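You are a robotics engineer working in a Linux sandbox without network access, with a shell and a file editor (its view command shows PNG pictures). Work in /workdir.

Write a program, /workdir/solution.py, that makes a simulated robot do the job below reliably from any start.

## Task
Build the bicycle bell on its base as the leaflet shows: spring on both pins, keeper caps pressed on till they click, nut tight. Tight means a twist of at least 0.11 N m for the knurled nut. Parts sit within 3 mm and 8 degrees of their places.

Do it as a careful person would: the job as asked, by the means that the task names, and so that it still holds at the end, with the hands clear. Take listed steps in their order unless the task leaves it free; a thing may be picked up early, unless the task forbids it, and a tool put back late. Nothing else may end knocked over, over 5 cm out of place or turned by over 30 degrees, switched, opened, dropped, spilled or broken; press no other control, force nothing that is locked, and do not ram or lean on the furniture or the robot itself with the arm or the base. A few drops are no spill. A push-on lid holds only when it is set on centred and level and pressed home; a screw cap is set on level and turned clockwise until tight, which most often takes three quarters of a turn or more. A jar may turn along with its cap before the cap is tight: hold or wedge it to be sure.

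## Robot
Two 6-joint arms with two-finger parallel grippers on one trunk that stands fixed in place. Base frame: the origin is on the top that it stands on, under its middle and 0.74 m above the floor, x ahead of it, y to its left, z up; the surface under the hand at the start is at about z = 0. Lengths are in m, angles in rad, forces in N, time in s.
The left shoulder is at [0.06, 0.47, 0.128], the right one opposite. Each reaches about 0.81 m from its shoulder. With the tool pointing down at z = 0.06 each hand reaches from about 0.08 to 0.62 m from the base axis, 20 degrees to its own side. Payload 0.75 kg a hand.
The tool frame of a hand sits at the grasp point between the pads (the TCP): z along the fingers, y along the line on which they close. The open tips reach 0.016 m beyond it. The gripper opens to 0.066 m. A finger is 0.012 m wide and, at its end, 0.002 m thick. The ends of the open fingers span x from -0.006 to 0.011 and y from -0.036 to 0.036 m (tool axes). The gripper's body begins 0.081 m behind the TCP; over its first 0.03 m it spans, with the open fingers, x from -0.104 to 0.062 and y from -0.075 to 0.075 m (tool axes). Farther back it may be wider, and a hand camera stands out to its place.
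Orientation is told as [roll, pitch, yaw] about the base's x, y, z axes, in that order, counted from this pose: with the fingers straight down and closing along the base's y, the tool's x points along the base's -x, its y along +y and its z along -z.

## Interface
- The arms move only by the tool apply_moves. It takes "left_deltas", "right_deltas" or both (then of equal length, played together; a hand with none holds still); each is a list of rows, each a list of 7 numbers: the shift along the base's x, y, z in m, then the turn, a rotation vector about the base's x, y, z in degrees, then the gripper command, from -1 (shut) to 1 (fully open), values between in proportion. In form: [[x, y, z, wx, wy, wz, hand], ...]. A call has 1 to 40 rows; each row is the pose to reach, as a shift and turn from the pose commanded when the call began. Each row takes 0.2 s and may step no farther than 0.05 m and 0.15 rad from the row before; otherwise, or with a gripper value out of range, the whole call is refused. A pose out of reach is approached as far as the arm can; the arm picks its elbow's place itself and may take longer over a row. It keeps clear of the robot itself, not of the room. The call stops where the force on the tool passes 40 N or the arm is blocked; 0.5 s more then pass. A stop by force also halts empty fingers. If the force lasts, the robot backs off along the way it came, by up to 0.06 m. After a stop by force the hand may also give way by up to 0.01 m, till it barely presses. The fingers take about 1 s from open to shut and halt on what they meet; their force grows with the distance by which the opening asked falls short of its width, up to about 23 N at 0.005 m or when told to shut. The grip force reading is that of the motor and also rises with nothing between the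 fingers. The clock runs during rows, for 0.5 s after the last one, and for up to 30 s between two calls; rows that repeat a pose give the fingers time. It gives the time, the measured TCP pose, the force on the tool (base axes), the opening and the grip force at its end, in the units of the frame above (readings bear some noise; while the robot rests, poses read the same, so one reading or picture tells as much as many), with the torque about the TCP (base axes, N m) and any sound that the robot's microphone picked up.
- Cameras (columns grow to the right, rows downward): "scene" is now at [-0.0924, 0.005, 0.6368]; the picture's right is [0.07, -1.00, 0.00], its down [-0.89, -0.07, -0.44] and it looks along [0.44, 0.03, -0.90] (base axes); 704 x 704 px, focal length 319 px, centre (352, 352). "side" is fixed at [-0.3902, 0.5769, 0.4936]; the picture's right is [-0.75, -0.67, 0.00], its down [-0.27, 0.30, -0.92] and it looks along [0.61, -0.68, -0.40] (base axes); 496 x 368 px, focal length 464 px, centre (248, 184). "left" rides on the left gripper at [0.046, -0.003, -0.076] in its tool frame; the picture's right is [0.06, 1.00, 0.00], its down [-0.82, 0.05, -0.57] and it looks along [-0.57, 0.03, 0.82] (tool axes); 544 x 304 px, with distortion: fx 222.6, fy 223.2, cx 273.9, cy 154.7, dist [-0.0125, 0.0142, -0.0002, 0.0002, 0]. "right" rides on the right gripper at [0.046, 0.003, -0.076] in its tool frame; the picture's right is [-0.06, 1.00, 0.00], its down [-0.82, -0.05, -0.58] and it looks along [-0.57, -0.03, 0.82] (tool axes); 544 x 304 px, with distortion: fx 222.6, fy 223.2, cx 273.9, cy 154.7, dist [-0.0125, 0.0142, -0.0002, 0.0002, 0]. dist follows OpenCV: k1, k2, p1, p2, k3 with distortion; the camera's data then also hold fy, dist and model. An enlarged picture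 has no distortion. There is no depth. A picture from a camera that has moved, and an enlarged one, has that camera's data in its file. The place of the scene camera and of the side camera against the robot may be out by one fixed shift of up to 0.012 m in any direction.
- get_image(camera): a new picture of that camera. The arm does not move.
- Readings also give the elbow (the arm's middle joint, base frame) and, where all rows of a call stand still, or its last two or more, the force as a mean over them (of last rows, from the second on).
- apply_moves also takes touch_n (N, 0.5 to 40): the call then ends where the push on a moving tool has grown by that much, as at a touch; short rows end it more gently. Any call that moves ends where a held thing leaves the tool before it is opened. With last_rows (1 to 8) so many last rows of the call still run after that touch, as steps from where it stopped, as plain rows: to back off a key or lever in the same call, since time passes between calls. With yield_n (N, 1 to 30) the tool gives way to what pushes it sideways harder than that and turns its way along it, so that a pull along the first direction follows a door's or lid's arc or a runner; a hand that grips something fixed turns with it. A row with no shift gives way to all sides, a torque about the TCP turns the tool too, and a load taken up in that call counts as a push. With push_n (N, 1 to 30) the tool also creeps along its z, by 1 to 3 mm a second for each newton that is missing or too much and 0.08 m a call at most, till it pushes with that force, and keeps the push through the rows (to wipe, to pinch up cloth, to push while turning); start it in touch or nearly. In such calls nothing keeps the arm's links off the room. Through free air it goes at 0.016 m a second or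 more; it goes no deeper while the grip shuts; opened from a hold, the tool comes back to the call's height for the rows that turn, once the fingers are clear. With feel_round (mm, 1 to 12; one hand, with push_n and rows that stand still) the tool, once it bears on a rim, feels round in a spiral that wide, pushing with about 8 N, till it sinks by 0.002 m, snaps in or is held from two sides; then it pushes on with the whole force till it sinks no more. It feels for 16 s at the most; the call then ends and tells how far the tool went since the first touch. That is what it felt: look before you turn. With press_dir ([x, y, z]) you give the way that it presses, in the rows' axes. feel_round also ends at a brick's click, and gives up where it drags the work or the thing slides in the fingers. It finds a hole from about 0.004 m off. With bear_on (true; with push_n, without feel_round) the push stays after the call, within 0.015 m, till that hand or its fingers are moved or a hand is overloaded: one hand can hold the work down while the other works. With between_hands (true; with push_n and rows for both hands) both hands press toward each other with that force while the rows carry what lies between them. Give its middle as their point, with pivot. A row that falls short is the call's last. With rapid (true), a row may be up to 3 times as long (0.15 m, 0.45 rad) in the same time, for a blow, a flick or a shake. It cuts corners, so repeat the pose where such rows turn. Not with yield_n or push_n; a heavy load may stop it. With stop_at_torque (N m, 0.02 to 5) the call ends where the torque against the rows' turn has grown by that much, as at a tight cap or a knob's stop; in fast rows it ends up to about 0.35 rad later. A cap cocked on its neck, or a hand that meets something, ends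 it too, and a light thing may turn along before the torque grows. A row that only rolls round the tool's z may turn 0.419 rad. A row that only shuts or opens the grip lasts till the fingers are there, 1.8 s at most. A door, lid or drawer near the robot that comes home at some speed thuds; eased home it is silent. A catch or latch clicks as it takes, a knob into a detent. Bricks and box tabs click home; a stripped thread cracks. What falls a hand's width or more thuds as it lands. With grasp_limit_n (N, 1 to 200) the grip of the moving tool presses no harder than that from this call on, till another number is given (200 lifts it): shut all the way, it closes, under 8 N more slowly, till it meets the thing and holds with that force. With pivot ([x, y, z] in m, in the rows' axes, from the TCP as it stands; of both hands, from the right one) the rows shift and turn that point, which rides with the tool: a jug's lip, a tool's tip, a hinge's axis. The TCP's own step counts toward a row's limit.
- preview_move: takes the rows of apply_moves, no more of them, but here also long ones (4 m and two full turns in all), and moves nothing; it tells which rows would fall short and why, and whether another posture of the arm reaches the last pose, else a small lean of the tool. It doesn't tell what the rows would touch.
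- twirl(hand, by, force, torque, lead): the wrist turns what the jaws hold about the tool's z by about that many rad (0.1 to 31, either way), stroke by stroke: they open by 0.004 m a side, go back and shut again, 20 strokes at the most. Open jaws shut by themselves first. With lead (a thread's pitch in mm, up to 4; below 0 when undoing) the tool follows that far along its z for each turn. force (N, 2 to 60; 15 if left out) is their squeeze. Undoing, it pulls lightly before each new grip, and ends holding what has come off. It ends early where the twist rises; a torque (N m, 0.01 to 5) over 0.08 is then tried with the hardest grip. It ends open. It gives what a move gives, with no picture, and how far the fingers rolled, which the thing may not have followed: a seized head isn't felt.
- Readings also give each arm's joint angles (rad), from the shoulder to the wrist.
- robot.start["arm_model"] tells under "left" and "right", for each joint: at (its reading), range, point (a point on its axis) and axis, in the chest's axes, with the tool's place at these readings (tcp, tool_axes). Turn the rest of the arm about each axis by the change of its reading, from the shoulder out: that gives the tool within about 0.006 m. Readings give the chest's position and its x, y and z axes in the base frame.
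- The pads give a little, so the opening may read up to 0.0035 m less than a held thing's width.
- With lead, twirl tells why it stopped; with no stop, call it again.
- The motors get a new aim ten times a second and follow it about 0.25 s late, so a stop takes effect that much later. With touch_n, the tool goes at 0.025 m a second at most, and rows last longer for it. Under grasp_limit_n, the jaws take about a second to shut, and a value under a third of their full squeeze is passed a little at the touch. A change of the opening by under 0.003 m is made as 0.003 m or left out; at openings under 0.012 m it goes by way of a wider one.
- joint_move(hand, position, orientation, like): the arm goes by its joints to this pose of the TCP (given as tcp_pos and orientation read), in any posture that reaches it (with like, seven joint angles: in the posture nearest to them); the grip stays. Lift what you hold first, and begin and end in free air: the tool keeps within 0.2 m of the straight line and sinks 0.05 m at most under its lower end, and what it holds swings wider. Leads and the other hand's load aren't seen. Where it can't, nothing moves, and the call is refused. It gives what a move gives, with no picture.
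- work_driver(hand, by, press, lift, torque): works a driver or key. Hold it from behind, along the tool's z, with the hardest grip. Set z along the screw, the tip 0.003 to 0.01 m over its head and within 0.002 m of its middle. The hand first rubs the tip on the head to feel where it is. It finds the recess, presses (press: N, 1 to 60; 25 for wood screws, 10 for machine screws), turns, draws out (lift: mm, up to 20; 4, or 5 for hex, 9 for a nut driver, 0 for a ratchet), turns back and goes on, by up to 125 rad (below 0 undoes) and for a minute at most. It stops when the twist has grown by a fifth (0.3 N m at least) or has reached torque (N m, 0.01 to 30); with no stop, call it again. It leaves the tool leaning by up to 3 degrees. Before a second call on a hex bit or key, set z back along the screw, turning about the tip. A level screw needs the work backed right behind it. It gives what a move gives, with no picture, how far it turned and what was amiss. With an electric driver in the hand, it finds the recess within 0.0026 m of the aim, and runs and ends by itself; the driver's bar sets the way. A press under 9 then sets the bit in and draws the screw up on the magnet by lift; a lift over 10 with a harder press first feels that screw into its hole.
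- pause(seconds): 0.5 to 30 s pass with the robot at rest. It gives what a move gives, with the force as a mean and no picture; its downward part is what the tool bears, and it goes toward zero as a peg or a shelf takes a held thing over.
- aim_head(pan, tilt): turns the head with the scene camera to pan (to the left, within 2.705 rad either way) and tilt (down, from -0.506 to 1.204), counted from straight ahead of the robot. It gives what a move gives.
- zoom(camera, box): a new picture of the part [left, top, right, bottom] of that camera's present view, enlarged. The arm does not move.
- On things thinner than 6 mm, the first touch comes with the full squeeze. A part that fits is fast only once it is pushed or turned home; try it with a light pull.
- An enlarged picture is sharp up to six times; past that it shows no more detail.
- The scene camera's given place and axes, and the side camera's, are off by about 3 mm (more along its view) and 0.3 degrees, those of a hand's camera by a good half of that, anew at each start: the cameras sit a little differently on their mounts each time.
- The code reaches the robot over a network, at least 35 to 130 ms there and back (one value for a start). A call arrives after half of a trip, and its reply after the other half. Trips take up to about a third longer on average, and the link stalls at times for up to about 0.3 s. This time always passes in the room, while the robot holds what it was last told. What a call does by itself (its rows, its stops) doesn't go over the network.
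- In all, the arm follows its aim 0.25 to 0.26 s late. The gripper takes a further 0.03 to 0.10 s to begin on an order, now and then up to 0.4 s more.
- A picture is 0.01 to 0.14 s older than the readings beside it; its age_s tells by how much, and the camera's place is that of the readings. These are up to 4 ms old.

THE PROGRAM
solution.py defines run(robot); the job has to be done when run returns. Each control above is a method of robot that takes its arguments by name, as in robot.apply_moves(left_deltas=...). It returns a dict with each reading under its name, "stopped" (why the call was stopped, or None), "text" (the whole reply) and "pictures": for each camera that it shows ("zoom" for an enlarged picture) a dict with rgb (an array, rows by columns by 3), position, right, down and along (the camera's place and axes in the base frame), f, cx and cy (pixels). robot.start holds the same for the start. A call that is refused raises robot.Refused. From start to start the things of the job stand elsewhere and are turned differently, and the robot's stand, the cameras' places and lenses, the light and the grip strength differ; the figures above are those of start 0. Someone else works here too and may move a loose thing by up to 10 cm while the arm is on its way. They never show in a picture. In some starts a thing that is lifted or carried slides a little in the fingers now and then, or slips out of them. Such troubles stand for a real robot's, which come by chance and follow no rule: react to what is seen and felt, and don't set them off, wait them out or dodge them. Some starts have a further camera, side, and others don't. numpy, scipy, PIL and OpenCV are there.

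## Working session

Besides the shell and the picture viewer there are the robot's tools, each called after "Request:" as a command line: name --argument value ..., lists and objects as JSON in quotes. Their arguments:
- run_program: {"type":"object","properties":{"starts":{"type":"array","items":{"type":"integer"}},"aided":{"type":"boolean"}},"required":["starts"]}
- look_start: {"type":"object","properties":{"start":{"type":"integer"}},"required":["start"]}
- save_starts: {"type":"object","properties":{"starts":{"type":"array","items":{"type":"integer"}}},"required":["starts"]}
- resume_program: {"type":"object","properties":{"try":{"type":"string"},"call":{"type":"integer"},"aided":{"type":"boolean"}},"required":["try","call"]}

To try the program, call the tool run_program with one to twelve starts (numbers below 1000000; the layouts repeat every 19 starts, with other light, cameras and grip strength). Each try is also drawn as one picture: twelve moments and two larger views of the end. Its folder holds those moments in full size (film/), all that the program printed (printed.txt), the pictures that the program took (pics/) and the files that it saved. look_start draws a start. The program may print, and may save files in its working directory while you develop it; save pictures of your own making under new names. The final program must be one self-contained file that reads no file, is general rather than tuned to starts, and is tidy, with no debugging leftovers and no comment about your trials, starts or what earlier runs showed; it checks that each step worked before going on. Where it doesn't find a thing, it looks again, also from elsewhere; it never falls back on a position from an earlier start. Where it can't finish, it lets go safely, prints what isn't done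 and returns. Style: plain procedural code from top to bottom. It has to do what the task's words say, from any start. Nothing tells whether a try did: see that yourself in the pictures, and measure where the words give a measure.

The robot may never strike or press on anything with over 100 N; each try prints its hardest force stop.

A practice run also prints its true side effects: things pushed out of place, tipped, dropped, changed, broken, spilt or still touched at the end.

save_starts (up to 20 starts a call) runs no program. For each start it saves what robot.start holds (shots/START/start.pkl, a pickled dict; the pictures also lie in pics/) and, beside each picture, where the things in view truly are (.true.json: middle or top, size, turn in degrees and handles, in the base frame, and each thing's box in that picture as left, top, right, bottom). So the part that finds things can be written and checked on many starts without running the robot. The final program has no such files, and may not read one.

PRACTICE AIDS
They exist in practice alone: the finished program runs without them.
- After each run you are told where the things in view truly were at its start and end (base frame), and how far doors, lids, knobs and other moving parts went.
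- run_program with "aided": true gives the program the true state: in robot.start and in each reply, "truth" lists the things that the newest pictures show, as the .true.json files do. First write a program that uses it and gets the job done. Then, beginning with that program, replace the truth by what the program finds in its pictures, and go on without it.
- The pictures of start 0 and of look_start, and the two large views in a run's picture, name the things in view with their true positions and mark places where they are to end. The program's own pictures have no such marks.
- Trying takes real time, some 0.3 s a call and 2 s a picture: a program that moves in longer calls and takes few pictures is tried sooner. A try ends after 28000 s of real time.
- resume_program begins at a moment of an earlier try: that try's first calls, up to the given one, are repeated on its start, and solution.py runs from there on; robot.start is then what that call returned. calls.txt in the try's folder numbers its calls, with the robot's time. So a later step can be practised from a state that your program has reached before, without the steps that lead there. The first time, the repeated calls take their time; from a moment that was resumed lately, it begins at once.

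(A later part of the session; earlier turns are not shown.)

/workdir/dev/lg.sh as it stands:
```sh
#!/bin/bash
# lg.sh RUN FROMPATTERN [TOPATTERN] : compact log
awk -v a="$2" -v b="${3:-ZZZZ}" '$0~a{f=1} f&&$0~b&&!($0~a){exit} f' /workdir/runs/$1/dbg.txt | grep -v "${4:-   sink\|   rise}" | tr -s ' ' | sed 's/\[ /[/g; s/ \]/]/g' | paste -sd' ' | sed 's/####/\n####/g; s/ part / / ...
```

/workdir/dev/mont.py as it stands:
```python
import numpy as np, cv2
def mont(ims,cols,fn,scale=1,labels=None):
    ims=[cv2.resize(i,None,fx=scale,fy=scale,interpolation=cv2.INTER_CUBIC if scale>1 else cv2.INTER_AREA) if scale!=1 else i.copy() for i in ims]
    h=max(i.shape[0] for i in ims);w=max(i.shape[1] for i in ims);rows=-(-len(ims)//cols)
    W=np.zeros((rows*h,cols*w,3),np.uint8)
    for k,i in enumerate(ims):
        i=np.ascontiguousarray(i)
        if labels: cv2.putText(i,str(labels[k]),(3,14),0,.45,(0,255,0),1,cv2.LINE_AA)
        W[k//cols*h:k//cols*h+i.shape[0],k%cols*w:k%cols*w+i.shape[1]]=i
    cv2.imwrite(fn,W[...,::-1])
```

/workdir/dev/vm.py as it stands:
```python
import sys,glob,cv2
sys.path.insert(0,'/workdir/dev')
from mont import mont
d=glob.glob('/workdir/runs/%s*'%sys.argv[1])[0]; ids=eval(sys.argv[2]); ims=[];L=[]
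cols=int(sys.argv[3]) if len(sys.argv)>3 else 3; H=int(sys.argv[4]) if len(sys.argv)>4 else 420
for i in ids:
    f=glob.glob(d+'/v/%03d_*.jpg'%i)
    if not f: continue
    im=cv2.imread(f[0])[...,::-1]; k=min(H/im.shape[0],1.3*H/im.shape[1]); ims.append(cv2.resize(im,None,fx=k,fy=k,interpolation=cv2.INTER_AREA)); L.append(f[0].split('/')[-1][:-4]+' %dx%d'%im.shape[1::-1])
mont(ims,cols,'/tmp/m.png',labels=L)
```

Request:
run_program --starts '[8,9,1,7,12,0,2,3]' --aided true

```text
start 8: the program ran to its end; ended at 2438 s after 1281 calls; force stops 4, the hardest at 40 N; side effects: none; picture: runs/029_start8/film.png
truly, at the start (base frame, m): thumb lever middle [0.206, -0.214, 0.032], turned 86.0 degrees; return spring middle [0.205, -0.117, 0.025], turned 86.0 degrees; step gear middle [0.293, -0.227, 0.027], turned 86.0 degrees; bell rotor middle [0.312, -0.09, 0.027], turned 136.0 degrees; striker ring middle [0.239, 0.114, 0.025], turned 75.0 degrees; striker ring middle [0.253, 0.167, 0.025], turned 75.0 degrees; bell dome middle [0.343, 0.182, 0.018], turned -159.0 degrees; keeper cap middle [0.266, 0.215, 0.024], turned 75.0 degrees; keeper cap middle [0.278, 0.259, 0.024], turned 75.0 degrees; knurled nut middle [0.066, -0.037, 0.007], turned -174.0 degrees; gear board middle [0.247, -0.169, 0.016], turned 86.0 degrees; dome board middle [0.204, 0.196, 0.013], turned 75.0 degrees
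truly, at the end (base frame, m): thumb lever middle [0.139, -0.071, 0.087], turned 90.0 degrees; return spring middle [0.175, -0.09, 0.017], turned -31.0 degrees; step gear middle [0.293, -0.227, 0.027], turned 86.0 degrees; bell rotor middle [0.312, -0.09, 0.027], turned 136.0 degrees; striker ring middle [0.239, 0.114, 0.025], turned 75.0 degrees; striker ring middle [0.253, 0.167, 0.025], turned 75.0 degrees; bell dome middle [0.343, 0.182, 0.018], turned -159.0 degrees; keeper cap middle [0.266, 0.215, 0.024], turned 75.0 degrees; keeper cap middle [0.278, 0.259, 0.024], turned 75.0 degrees; knurled nut middle [0.047, -0.087, 0.007], turned -176.0 degrees; dome board middle [0.204, 0.196, 0.013], turned 75.0 degrees; gear board middle [0.247, -0.169, 0.016], turned 86.0 degrees
Trouble with the nut: it was not at its place
Trouble with the nut: no hand can take it
Trouble with the nut: it is out of reach
Trouble with the nut: it is out of reach
Trouble with the spring: stopped in row 25 (right hand): the held thing left the tool; the commanded pose is now the measured one
Trouble with the spring: what was taken for it is something else
Trouble with the spring: what was taken for it is something else
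Trouble with the spring: it was not found
Trouble with the spring: what was taken for it is something else
Trouble with the spring: it was not found
Trouble with the spring: it was not found
Trouble with the spring: it was not found
Trouble with the spring: it was not found
Trouble with the spring: it was not found
Trouble with the spring: it was not found
Trouble with the spring: it was not found
Trouble with the spring: it was not found
Trouble with the spring: it was not at its place
Not done: spring, gear, rotor, first ring, second ring, first cap, second cap, dome, nut
time 1818

start 9: the program ran to its end; ended at 2371 s after 1466 calls; force stops 0; side effects: none; picture: runs/029_start9/film.png
truly, at the start (base frame, m): thumb lever middle [0.264, 0.142, 0.032], turned -120.0 degrees; return spring middle [0.221, 0.054, 0.025], turned -120.0 degrees; step gear middle [0.192, 0.192, 0.027], turned -120.0 degrees; bell rotor middle [0.327, 0.068, 0.008], turned 86.0 degrees; striker ring middle [0.276, -0.223, 0.025], turned -84.0 degrees; striker ring middle [0.281, -0.278, 0.025], turned -84.0 degrees; bell dome middle [0.413, -0.062, 0.018], turned 169.0 degrees; keeper cap middle [0.286, -0.327, 0.024], turned -84.0 degrees; keeper cap middle [0.291, -0.372, 0.024], turned -84.0 degrees; knurled nut middle [0.174, -0.291, 0.007], turned -175.0 degrees; dome board middle [0.338, -0.287, 0.013], turned -84.0 degrees; gear board middle [0.208, 0.12, 0.016], turned -120.0 degrees; leaflet middle [0.603, -0.092, 0.133], turned -96.0 degrees
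truly, at the end (base frame, m): thumb lever middle [0.26, -0.03, 0.087], turned -83.0 degrees; return spring middle [0.184, 0.054, 0.017], turned -9.0 degrees; step gear middle [0.192, 0.193, 0.027], turned -120.0 degrees; bell rotor middle [0.327, 0.068, 0.008], turned 86.0 degrees; striker ring middle [0.276, -0.223, 0.025], turned -84.0 degrees; striker ring middle [0.281, -0.278, 0.025], turned -84.0 degrees; bell dome middle [0.413, -0.062, 0.018], turned 169.0 degrees; keeper cap middle [0.286, -0.327, 0.024], turned -84.0 degrees; keeper cap middle [0.291, -0.372, 0.024], turned -84.0 degrees; knurled nut middle [0.174, -0.291, 0.007], turned -175.0 degrees; dome board middle [0.338, -0.287, 0.013], turned -84.0 degrees; gear board middle [0.207, 0.121, 0.016], turned -120.0 degrees
Trouble with the spring: it does not go onto its pin
Trouble with the spring: what was taken for it is something else
Trouble with the spring: it was not found
Trouble with the spring: it was not found
Trouble with the spring: what was taken for it is something else
Trouble with the spring: it was not found
Trouble with the spring: it was not found
Trouble with the spring: it was not found
Trouble with the spring: it was not found
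Trouble with the spring: it was not found
Trouble with the spring: what was taken for it is something else
Trouble with the spring: it was not found
Trouble with the spring: it was not found
Trouble with the spring: it was not found
Not done: spring, gear, rotor, first ring, second ring, first cap, second cap, dome, nut
time 1806

start 1: the program ran to its end; ended at 1788 s after 1576 calls; force stops 2, the hardest at 48 N; side effects: none; picture: runs/029_start1/film.png
truly, at the start (base frame, m): thumb lever middle [0.282, 0.262, 0.032], turned -93.0 degrees; return spring middle [0.283, 0.164, 0.025], turned -93.0 degrees; step gear middle [0.194, 0.275, 0.027], turned -93.0 degrees; bell rotor middle [0.345, 0.164, 0.014], turned 32.0 degrees; striker ring middle [0.224, -0.167, 0.025], turned -93.0 degrees; striker ring middle [0.222, -0.222, 0.025], turned -93.0 degrees; bell dome middle [0.377, 0.04, 0.021], turned -176.0 degrees; keeper cap middle [0.22, -0.272, 0.024], turned -93.0 degrees; keeper cap middle [0.218, -0.317, 0.024], turned -93.0 degrees; knurled nut middle [0.241, -0.015, 0.007], turned 176.0 degrees; gear board middle [0.241, 0.217, 0.016], turned -93.0 degrees; dome board middle [0.276, -0.24, 0.013], turned -93.0 degrees; leaflet middle [0.615, 0.144, 0.133], turned -81.0 degrees
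truly, at the end (base frame, m): thumb lever middle [0.312, 0.071, 0.087], turned -96.0 degrees; step gear middle [0.34, 0.04, 0.082], turned -132.0 degrees; striker ring middle [0.319, 0.061, 0.093], turned 138.0 degrees; striker ring middle [0.321, 0.019, 0.093], turned 99.0 degrees; bell dome middle [0.32, 0.04, 0.106], turned -84.0 degrees; keeper cap middle [0.32, 0.061, 0.1], turned 123.0 degrees; keeper cap middle [0.321, 0.019, 0.1], turned 122.0 degrees; knurled nut middle [0.32, 0.04, 0.13], turned -4.0 degrees; dome board middle [0.277, -0.239, 0.013], turned -93.0 degrees; gear board middle [0.239, 0.219, 0.016], turned -94.0 degrees
Trouble with the first ring: stopped in row 1 (right hand): the held thing left the tool; the commanded pose is now the measured one
Trouble with the first ring: stopped in row 1 (left hand): the force on the tool passed its limit at 48 N (the readings are from after the stop); the commanded pose is now the measured one
Trouble with the first ring: it was not at its place
Trouble with the first ring: it was not at its place
Trouble with the first ring: stopped in row 19 (right hand): the force on the tool passed its limit at 40 N (the readings are from after the stop); the commanded pose is now the measured one
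Trouble with the first ring: stopped in row 19 (right hand): the held thing left the tool; the commanded pose is now the measured one
The bell is built.
time 1599

start 7: the program ran to its end; ended at 1059 s after 1011 calls; force stops 0; side effects: none; picture: runs/029_start7/film.png
truly, at the start (base frame, m): thumb lever middle [0.114, 0.264, 0.032], turned -81.0 degrees; return spring middle [0.137, 0.169, 0.025], turned -81.0 degrees; step gear middle [0.026, 0.257, 0.027], turned -81.0 degrees; bell rotor middle [0.104, -0.004, 0.013], turned 136.0 degrees; striker ring middle [0.148, -0.084, 0.025], turned -90.0 degrees; striker ring middle [0.148, -0.139, 0.025], turned -90.0 degrees; bell dome middle [0.242, -0.298, 0.018], turned -157.0 degrees; knurled nut middle [0.131, -0.299, 0.007], turned 143.0 degrees; leaflet middle [0.425, 0.22, 0.133], turned -80.0 degrees; dome board middle [0.203, -0.153, 0.013], turned -90.0 degrees; gear board middle [0.084, 0.211, 0.016], turned -81.0 degrees
truly, at the end (base frame, m): thumb lever middle [0.162, 0.121, 0.087], turned -95.0 degrees; return spring middle [0.151, 0.09, 0.081], turned 86.0 degrees; step gear middle [0.19, 0.09, 0.082], turned 17.0 degrees; bell rotor middle [0.17, 0.09, 0.091], turned 92.0 degrees; striker ring middle [0.17, 0.069, 0.093], turned -106.0 degrees; striker ring middle [0.169, 0.11, 0.093], turned 137.0 degrees; bell dome middle [0.17, 0.091, 0.106], turned 79.0 degrees; knurled nut middle [0.17, 0.09, 0.13], turned 26.0 degrees; leaflet middle [0.425, 0.22, 0.133], turned -80.0 degrees; stock pack middle [0.572, -0.47, 0.03], turned -98.0 degrees; gear board middle [0.084, 0.21, 0.016], turned -81.0 degrees; dome board middle [0.203, -0.153, 0.013], turned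 -90.0 degrees
The bell is built.
time 922

start 12: the program ran to its end; ended at 3029 s after 1875 calls; force stops 0; side effects: none; picture: runs/029_start12/film.png
truly, at the start (base frame, m): thumb lever middle [0.359, 0.171, 0.032], turned -129.0 degrees; return spring middle [0.303, 0.091, 0.025], turned -129.0 degrees; step gear middle [0.295, 0.233, 0.027], turned -129.0 degrees; bell rotor middle [0.213, -0.084, 0.013], turned -10.0 degrees; striker ring middle [0.15, -0.198, 0.025], turned -98.0 degrees; striker ring middle [0.142, -0.253, 0.025], turned -98.0 degrees; bell dome middle [0.296, -0.203, 0.027], turned -61.0 degrees; keeper cap middle [0.135, -0.302, 0.024], turned -98.0 degrees; keeper cap middle [0.129, -0.347, 0.024], turned -98.0 degrees; knurled nut middle [0.057, -0.221, 0.008], turned 39.0 degrees; gear board middle [0.3, 0.158, 0.016], turned -129.0 degrees; dome board middle [0.195, -0.275, 0.013], turned -98.0 degrees; leaflet middle [0.62, -0.027, 0.133], turned -93.0 degrees
truly, at the end (base frame, m): thumb lever middle [0.261, 0.02, 0.087], turned -89.0 degrees; return spring middle [0.252, -0.011, 0.081], turned -95.0 degrees; step gear middle [0.29, -0.01, 0.082], turned 16.0 degrees; bell rotor middle [0.27, -0.01, 0.091], turned 89.0 degrees; striker ring middle [0.271, 0.011, 0.093], turned 2.0 degrees; striker ring middle [0.269, -0.031, 0.093], turned -179.0 degrees; bell dome middle [0.27, -0.011, 0.106], turned 122.0 degrees; keeper cap middle [0.27, 0.011, 0.1], turned 31.0 degrees; keeper cap middle [0.27, -0.031, 0.1], turned 140.0 degrees; knurled nut middle [0.057, -0.221, 0.008], turned 39.0 degrees; dome board middle [0.195, -0.275, 0.013], turned -98.0 degrees; gear board middle [0.3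, 0.158, 0.016], turned -129.0 degrees
Trouble with the nut: what was taken for it is something else
Trouble with the nut: what was taken for it is something else
Trouble with the nut: what was taken for it is something else
Trouble with the nut: what was taken for it is something else
Trouble with the nut: it was not found
Trouble with the nut: what was taken for it is something else
Trouble with the nut: it was not found
Trouble with the nut: what was taken for it is something else
Trouble with the nut: it was not found
Trouble with the nut: what was taken for it is something else
Trouble with the nut: it was not found
Trouble with the nut: what was taken for it is something else
Trouble with the nut: it was not found
Trouble with the nut: it was not found
Not done: nut
time 2244

start 0: the program ran to its end; ended at 1314 s after 1251 calls; force stops 0; side effects: none; picture: runs/029_start0/film.png
truly, at the start (base frame, m): thumb lever middle [0.169, 0.236, 0.032], turned -110.0 degrees; return spring middle [0.142, 0.142, 0.025], turned -110.0 degrees; step gear middle [0.088, 0.273, 0.027], turned -110.0 degrees; bell rotor middle [0.1, -0.017, 0.013], turned -52.0 degrees; striker ring middle [0.156, -0.121, 0.025], turned -83.0 degrees; striker ring middle [0.162, -0.176, 0.025], turned -83.0 degrees; bell dome middle [0.323, 0.123, 0.018], turned -9.0 degrees; keeper cap middle [0.168, -0.226, 0.024], turned -83.0 degrees; keeper cap middle [0.174, -0.27, 0.024], turned -83.0 degrees; knurled nut middle [0.376, -0.183, 0.007], turned 66.0 degrees; leaflet middle [0.525, -0.019, 0.133], turned -83.0 degrees; dome board middle [0.219, -0.184, 0.013], turned -83.0 degrees; gear board middle [0.117, 0.204, 0.016], turned -110.0 degrees
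truly, at the end (base frame, m): thumb lever middle [0.211, 0.12, 0.087], turned -90.0 degrees; return spring middle [0.201, 0.089, 0.081], turned 86.0 degrees; step gear middle [0.24, 0.09, 0.082], turned 100.0 degrees; bell rotor middle [0.22, 0.09, 0.091], turned -91.0 degrees; striker ring middle [0.22, 0.068, 0.093], turned 64.0 degrees; striker ring middle [0.221, 0.11, 0.093], turned 132.0 degrees; bell dome middle [0.22, 0.09, 0.106], turned -62.0 degrees; knurled nut middle [0.22, 0.09, 0.13], turned 71.0 degrees; dome board middle [0.219, -0.184, 0.013], turned -83.0 degrees; gear board middle [0.117, 0.203, 0.016], turned -110.0 degrees; stock pack middle [0.622, -0.47, 0.03], turned -98.0 degrees
Trouble with the nut: it does not sit at its place
The bell is built.
time 1181

start 2: the simulator could not run this start; take another

start 3: the program ran to its end; ended at 2465 s after 1345 calls; force stops 0; side effects: none; picture: runs/029_start3/film.png
truly, at the start (base frame, m): thumb lever middle [0.198, 0.261, 0.032], turned -63.0 degrees; return spring middle [0.249, 0.177, 0.025], turned -63.0 degrees; step gear middle [0.117, 0.227, 0.027], turned -63.0 degrees; bell rotor middle [0.311, -0.015, 0.013], turned 2.0 degrees; striker ring middle [0.137, -0.156, 0.025], turned -94.0 degrees; striker ring middle [0.133, -0.211, 0.025], turned -94.0 degrees; bell dome middle [0.301, -0.341, 0.025], turned -130.0 degrees; keeper cap middle [0.129, -0.26, 0.024], turned -94.0 degrees; keeper cap middle [0.126, -0.305, 0.024], turned -94.0 degrees; knurled nut middle [0.073, -0.033, 0.007], turned 12.0 degrees; dome board middle [0.187, -0.23, 0.013], turned -94.0 degrees; leaflet middle [0.494, 0.0, 0.133], turned -78.0 degrees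; stock pack middle [0.572, -0.52, 0.03], turned -98.0 degrees
truly, at the end (base frame, m): thumb lever middle [0.161, 0.07, 0.087], turned -93.0 degrees; return spring middle [0.151, 0.039, 0.081], turned 86.0 degrees; step gear middle [0.191, 0.04, 0.082], turned -98.0 degrees; bell rotor middle [0.17, 0.04, 0.091], turned -89.0 degrees; striker ring middle [0.18, 0.099, 0.016], turned -6.0 degrees; striker ring middle [0.133, -0.211, 0.025], turned -94.0 degrees; bell dome middle [0.301, -0.341, 0.025], turned -130.0 degrees; keeper cap middle [0.129, -0.26, 0.024], turned -94.0 degrees; keeper cap middle [0.126, -0.305, 0.024], turned -94.0 degrees; knurled nut middle [0.073, -0.033, 0.007], turned 12.0 degrees; dome board middle [0.187, -0.23, 0.013], turned -94.0 degrees; gear board middle [0.185, 0.2, 0.016], turned -62.0 degrees; stock pack middle [0.572, -0.52, 0.03], turned -98.0 degrees
Trouble with the rotor: it was not at its place
Trouble with the rotor: what was taken for it is something else
Trouble with the first ring: it does not sit at its place
Trouble with the first ring: what was taken for it is something else
Trouble with the first ring: what was taken for it is something else
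Trouble with the first ring: it was not found
Trouble with the first ring: it was not found
Trouble with the first ring: it was not found
Trouble with the first ring: it was not found
Trouble with the first ring: it was not found
Trouble with the first ring: it was not found
Trouble with the first ring: it was not found
Trouble with the first ring: it was not found
Trouble with the first ring: it was not found
Trouble with the first ring: it was not found
Trouble with the first ring: it was not found
Not done: first ring, second ring, first cap, second cap, dome, nut
time 1765
```

```bash
cd /workdir; bash dev/lg.sh 029_start8 "checkpoint.* way" "checkpoint.* lever" | cut -c1-2500; echo; bash dev/lg.sh 029_start8 "checkpoint.* spring" "MISHAP" | cut -c1-1500
```

```text
#### checkpoint 37 way t=57 travel right 0.04 0.1 0.04 [40.26 16.74] v14 around 0.42 1540 [1.57 -1.25 0.93 0.19 0.42 1.28] v15 identify nut right [69.32 -35.05 6.9] 0.0 0.69 == relay nut right -54.0 travel right 0.2 0.2 -10.18 [14.69 30.29] v16 around 0.41 931 [-5.74 0.68 -0.01 -0.2 3.21 4.85] v17 nut 0.52 [-1.85 1.19 0.04 1.39 -0.04 0.01] v18 nut 0.48 [-1.85 -2.8 -1.89 -0.39 0.01 0.1] v19 nut 0.05 [1.38 0.09 2.28 -0.4 1.19 0.26] MISHAP nut it was not at its place REPLY None right hand out of reach, approached as far as the arm can: row 1 (row 1: the arm would meet the robot's body; short by 0.011 m and 0.017 rad) REPLY None right hand out of reach, approached as far as the arm can: row 1 (row 1: the arm would meet the robot's body; short by 0.003 m and 0.0 rad) REPLY None right hand out of reach, approached as far as the arm can: row 1 (row 1: the arm would meet the robot's body; short by 0.003 m and 0.0 rad) REPLY None right hand out of reach, approached as far as the arm can: row 1 (row 1: the arm would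 meet the robot's body; short by 0.003 m and 0.0 rad) REPLY None right hand out of reach, approached as far as the arm can: row 1 (row 1: the arm would meet the robot's body; short by 0.003 m and 0.0 rad) REPLY None right hand out of reach, approached as far as the arm can: row 1 (row 1: the arm would meet the robot's body; short by 0.003 m and 0.0 rad) REPLY None right hand out of reach, approached as far as the arm can: row 1 (row 1: the arm would meet the robot's body; short by 0.003 m and 0.0 rad) REPLY None right hand out of reach, approached as far as the arm can: row 1 (row 1: the arm would meet the robot's body; short by 0.003 m and 0.0 rad) REPLY None right hand out of reach, approached as far as the arm can: row 1 (row 1: the arm would meet the robot's body; short by 0.003 m and 0.0 rad) REPLY None right hand out of reach, approached as far as the arm can: row 1 (row 1: the arm would meet the robot's body; short by 0.003 m and 0.0 rad) REPLY None right hand out of reach, approached as far as the arm can: row 1 (row 1: the arm would meet the robot's body; short by 0.003 m and 0.0 rad) REPLY None right hand out of reach, approached as far as the arm can: row 1 (row 1: the arm would meet the robot's body; short by 0.003 m and 0.0 rad) REPLY None right hand out of reach, approached as far as the arm can: row 1 (row 1: the arm would meet the robot's body; short by 0.003 m and 0.0 rad) 
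#### checkpoint 82 way t=99 travel right 0.2 0.2 -11.92 [-8.32 -1.16] REPLY stopped (right hand): the force on the tool passed its limit at 40 N (the readings are from after the stop); the commanded pose is now the measured one stopped (right hand): the force on the tool passed its limit at 40 N (the readings are from after the stop); the commanded pose is now the measured one REPLY stopped (right hand): the force on the tool passed its limit at 40 N (the readings are from after the stop); the commanded pose is now the measured one stopped (right hand): the force on the tool passed its limit at 40 N (the readings are from after the stop); the commanded pose is now the measured one REPLY stopped (right hand): the force on the tool passed its limit at 40 N (the readings are from after the stop); the commanded pose is now the measured one stopped (right hand): the force on the tool passed its limit at 40 N (the readings are from after the stop); the commanded pose is now the measured one REPLY stopped (right hand): the force on the tool passed its limit at 40 N (the readings are from after the stop); the commanded pose is now the measured one stopped (right hand): the force on the tool passed its limit at 40 N (the readings are from after the stop); the commanded pose is now the measured one v20 around 0.52 1079 [-1.73 -0.56 -0.27 0.27 0.83 1.72] v21 identify nut right [54.93 -25.72 8.04] 88.38 0.04 v22 identify nut right [92.91 -11.52 13.96] 89.04 0.3 v23 identify nut right [92.03 -11.33 14.27] 86.33 0.49 MISHAP nut no hand can take it 
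#### checkpoint 103 way t=137 MISHAP nut it is out of reach 
#### checkpoint 105 way t=139 MISHAP nut it is out of reach


#### checkpoint 173 spring t=196 == plan spring right -12.0 travel right 0.1 0.17 3.0 [17.54 26.53] v40 spring 0.61 [-2.32 -5.76 -1.44 -0.68 -0.58 0.62] v41 spring 0.64 [-0.42 1.42 0.17 -0.14 0.7 0.72] v42 spring 0.6 [0.05 -0.02 0.26 -0.12 0.53 0.2] shut 39.4 v43 spring 0.59 [-0.37 -1.12 -0.23 -0.65 0.44 0.34] v44 spring 0.62 [-0.14 -0.12 0.45 0.01 0.65 -0.12] travel right 0.2 0.2 -1.02 [22.58 20.1] REPLY stopped in row 25 (right hand): the held thing left the tool; the commanded pose is now the measured one heard: thud | stopped in row 25 (right hand): the held thing left the tool; the commanded pose is now the measured one
```

```bash
cd /workdir; bash dev/lg.sh 029_start9 "checkpoint.* spring" "MISHAP" | cut -c1-5000
```

```text
#### checkpoint 109 spring t=114 == plan spring right -12.0 travel left 0 0.02 3.0 [32.1 121.78] travel right 0.2 0.2 -1.52 [121.72 24.31] v30 spring 0.67 [1.24 4.92 5.11 0.48 0.47 -0.39] v31 spring 0.64 [0.12 -0.19 -0.47 0.24 -0.19 0.44] v32 spring 0.65 [0.02 -0.19 0.08 -0.18 -0.51 0.25] shut 39.7 v33 spring 0.63 [-0.73 -1.47 0.06 -0.37 0.01 0.19] v34 spring 0.61 [0.11 -0.29 0.44 0.11 -0.19 0.19] travel right 0.2 0.2 -2.24 [23.64 13.2] v35 spring 0.62 [0.47 -0.22 -0.4 0.16 -0.22 -0.24] v36 fixed 0.63 [1.32 -2.03 -1.38 -0.34 0.15 0.05] [-1.68 2.28 5.1] [3.61 -0.71 -0.11] v37 fixed 0.68 [-0. 0.08 0.16 0.08 -0.12 0.36] [-3.24 3.81 6.45] [3.61 -1.08 -0.15] v38 lever 0.67 [-0.19 0.08 0.08 -1.87 -0.69 -0.11] at [-0.08 1.62 74.25 -2.42 1.78 -0.7] v39 spring 0.56 [-0.13 -0.14 -0.25 0.19 0.39 -0.11] v40 fixed 0.6 [0.34 0.13 -0.01 0.16 0.11 0.47] [-3.03 3.99 6.32] [3.68 -0.97 -0.51] v41 lever 0.69 [-0.4 0.25 -0.1 -1.57 -0.71 -0.02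] at [-0.08 0.42 24.78 -0.08 0.25 -1.02] v42 spring 0.57 [-0.38 0.05 0.03 -0.24 -0.43 0.14] v43 fixed 0.58 [-0.01 0.14 0.06 0.02 -0.01 0.14] [-3.42 4.15 6.29] [3.51 -0.88 -0.99] at [-0.54 0.67 14.53 0.01 -0.52 -0.18] short 3.09 v44 spring 0.64 [-0.01 -0.38 0.14 0.29 0.28 -0.15] v45 fixed 0.63 [-0.18 -0.16 -0.34 -0.01 0.06 0.09] [-3.4 4.07 6.23] [3.52 -0.86 -1.12] seated False [0.58 0.28 6.87 1.64 -0.28 -0.98] v46 spring 0.55 [0.24 0.43 0.01 0.03 0.19 0.03] v47 fixed 0.54 [-0.02 0.02 0.28 0.02 -0.03 -0.57] [-3.24 4.26 6.56] [3.47 -0.9 -1.21] v48 fixed 0.65 [0.16 0. 0.1 -0.06 -0.07 0.26] [-3.23 4.06 6.29] [3.48 -0.85 -0.64] v49 lever 0.69 [-0.18 0.11 -0.11 -2.01 -0.25 -0.05] at [0.57 1.33 36.6 0.04 0.75 0.74] v50 spring 0.55 [-0.13 -0.13 -0.13 -0.09 -0.06 -0.02] v51 fixed 0.63 [0.04 -0.04 -0.1 0.02 0.03 0.09] [-3.31 4.1 6.22] [3.57 -0.87 -0.89] v52 lever 0.7 [-0.22 0.25 -0.24 -1.72 -0.46 0.02] at [-0.3 -0.05 26.97 -0.26 0.06 0.1] v53 spring 0.56 [-0.03 0.07 0.13 -0.06 -0.73 0.02] v54 fixed 0.59 [0.08 0.24 -0.05 0.02 -0.04 0.1] [-3.37 4.18 6.31] [3.53 -0.87 -0.98] at [1.04 -0.11 14.6 0.48 -1.1 -0.17] short 2.88 v55 spring 0.64 [0.04 -0.15 0.16 0.1 0.48 -0.07] v56 fixed 0.62 [-0.16 -0.15 0.02 -0.02 0.07 0.1] [-3.43 3.98 6.37] [3.56 -0.84 -1.08] seated False [0.29 -0.33 6.32 1.3 0.17 -0.27] v57 spring 0.56 [0.07 0.16 -0.13 -0. -0. 0.12] v58 fixed 0.55 [-0.1 -0.02 -0.21 -0.01 -0.04 -0.57] [-3.29 4.16 6.33] [3.5 -0.89 -1.18] v59 fixed 0.65 [0.1 -0.02 0.12 -0.05 -0.04 0.25] [-3.19 3.97 6.55] [3.54 -0.87 -0.61] v60 lever 0.69 [-0.2 0.09 0.1 -2.9 -0.68 -0.15] at [0.49 0.63 35.87 -0.17 0.88 0.27] v61 spring 0.56 [-0.05 0.06 -0.28 0.03 0.36 -0.09] v62 fixed 0.6 [-0.18 -0.08 0.03 0.05 0.07 0.14] [-3.24 4.03 6.45] [3.6 -0.9 -0.86] v63 lever 0.68 [-0.27 0.14 -0.03 -2.38 -0.85 0.] at [1.55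 0.06 25.32 0.14 0.39 -0.26] v64 spring 0.55 [0.36 -0.24 0.21 -0.23 -0.89 0.01] v65 fixed 0.57 [0.47 0.06 -0.02 -0.02 -0.01 0.12] [-3.1 4.2 6.39] [3.51 -0.89 -1.] at [-0.06 0.65 14.79 0.42 -1.09 -0.51] short 3.28 v66 spring 0.55 [-0.22 0.03 -0.01 0.39 0.75 -0.07] v67 fixed 0.61 [-0.27 -0.12 -0.08 0.01 0.01 0.13] [-3.56 4.18 6.41] [3.52 -0.9 -1.12] seated False [-1.71 -0.63 6.59 1.02 0.61 -0.25] v68 spring 0.58 [0.07 0.28 -0.17 -0.26 -0.12 0.13] v69 fixed 0.56 [-0.21 -0.05 -0.29 -0.05 -0.02 -0.62] [-3.3 4.36 6.49] [3.51 -0.9 -1.26] v70 fixed 0.66 [0.21 -0.01 0.13 -0.02 -0.06 0.24] [-3.09 4.12 6.79] [3.55 -0.92 -0.64] v71 lever 0.66 [-0.35 -0.13 0.56 -3.54 -1.56 6.04] at [-1.44 1.1 37.46 -0.38 1.46 2.16] v72 spring 0.57 [-0.09 -0.36 -0.1 0.06 0.11 -0.1] v73 fixed 0.64 [0.06 0.07 0.16 0.06 0.12 0.16] [-3.25 4.21 6.69] [3.61 -0.92 -0.88] v74 lever 0.63 [-0.32 0.06 0.57 -2.88 -1.76 0.06] at [-1.14 -0.55 24.85 0.01 -0.02 0.04] v75 spring 0.52 [0.19 0.28 0.11 -0.1 -0.6 0.03] v76 fixed 0.58 [0.08 0.17 -0.06 0.03 -0.1 0.03] [-3.39 4.25 6.48] [3.47 -0.92 -1.04] at [0.75 -0.35 14.59 0.73 -1.07 -0.04] short 3.68 v77 spring 0.6 [-0.19 -0.33 0.07 0.07 0.26 0.04] v78 fixed 0.6 [-0.13 -0.13 -0.02 -0.04 0.07 0.2] [-3.41 4.1 6.58] [3.55 -0.84 -1.07] seated False [-0.4 -1.23 6.97 1.24 -0.17 -0.37] v79 spring 0.57 [0.14 0.18 0.06 -0. 0.3 0.1] v80 fixed 0.56 [-0.11 -0.26 -0.04 -0.03 0.05 -0.7] [-3.31 4.29 6.58] [3.5 -0.91 -1.27] v81 fixed 0.68 [0.1 -0.04 0.1 -0.04 -0.11 0.33] [-3.26 4.27 6.6] [3.48 -0.94 -0.57] v82 lever 0.66 [-0.39 -0. 0.62 -3.33 -1.91 1.19] at [-0.74 -0.35 37.67 -0.34 1.19 0.52] v83 spring 0.57 [-0.38 -0.1 0.05 0.18 -0.04 -0.13] v84 fixed 0.63 [-0.07 0.15 0.34 0.07 0.04 0.17] [-3.25 4.39 6.55] [3.59 -0.94 -0.9] v85 lever 0.62 [-0.32 -0. 0.67 -2.99 -1.68 0.07] at [-0.76 -1.07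 24.36 -0.2 0.02 -0.13] v86 spring 0.56 [0.51 0.1 -0.28 0.23 0. -0.23] v87 fixed 0.59 [0.31 0.25 -0.28 -0.01 -0.06 0.08] [-3.21 4.35 6.2] [3.52 -0.9 -1.07] at [0.51 -0.11 12.86 0.47 -0.08 -0.54] short 3.03 v88 spring 0.61 [-0.42 0.16 0.03 -0.18 -0.24 0.02] v89 fixed 0.62 [-0.19 0.04 -0.09 0.05 0.09 -0.] [-3.48 4.12 6.5] [3.58 -0.89 -1.15] seated False [0.24 0.58 6.41 1.4 -0.83 -0.47]
```

```bash
cd /workdir; ls -la --time-style=full-iso runs/029_start*/printed.txt | cut -c30-; python dev/vm.py 029_start9 "[44,55,77,88]" 2 380
```

```text
 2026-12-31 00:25:48.635848479 +0000 runs/029_start0/printed.txt
 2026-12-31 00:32:38.111355712 +0000 runs/029_start1/printed.txt
 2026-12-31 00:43:23.289994816 +0000 runs/029_start12/printed.txt
 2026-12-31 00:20:22.795585840 +0000 runs/029_start2/printed.txt
 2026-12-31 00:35:33.787363122 +0000 runs/029_start3/printed.txt
 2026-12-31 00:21:31.935327614 +0000 runs/029_start7/printed.txt
 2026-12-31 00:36:16.431364920 +0000 runs/029_start8/printed.txt
 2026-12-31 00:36:15.555438827 +0000 runs/029_start9/printed.txt
```

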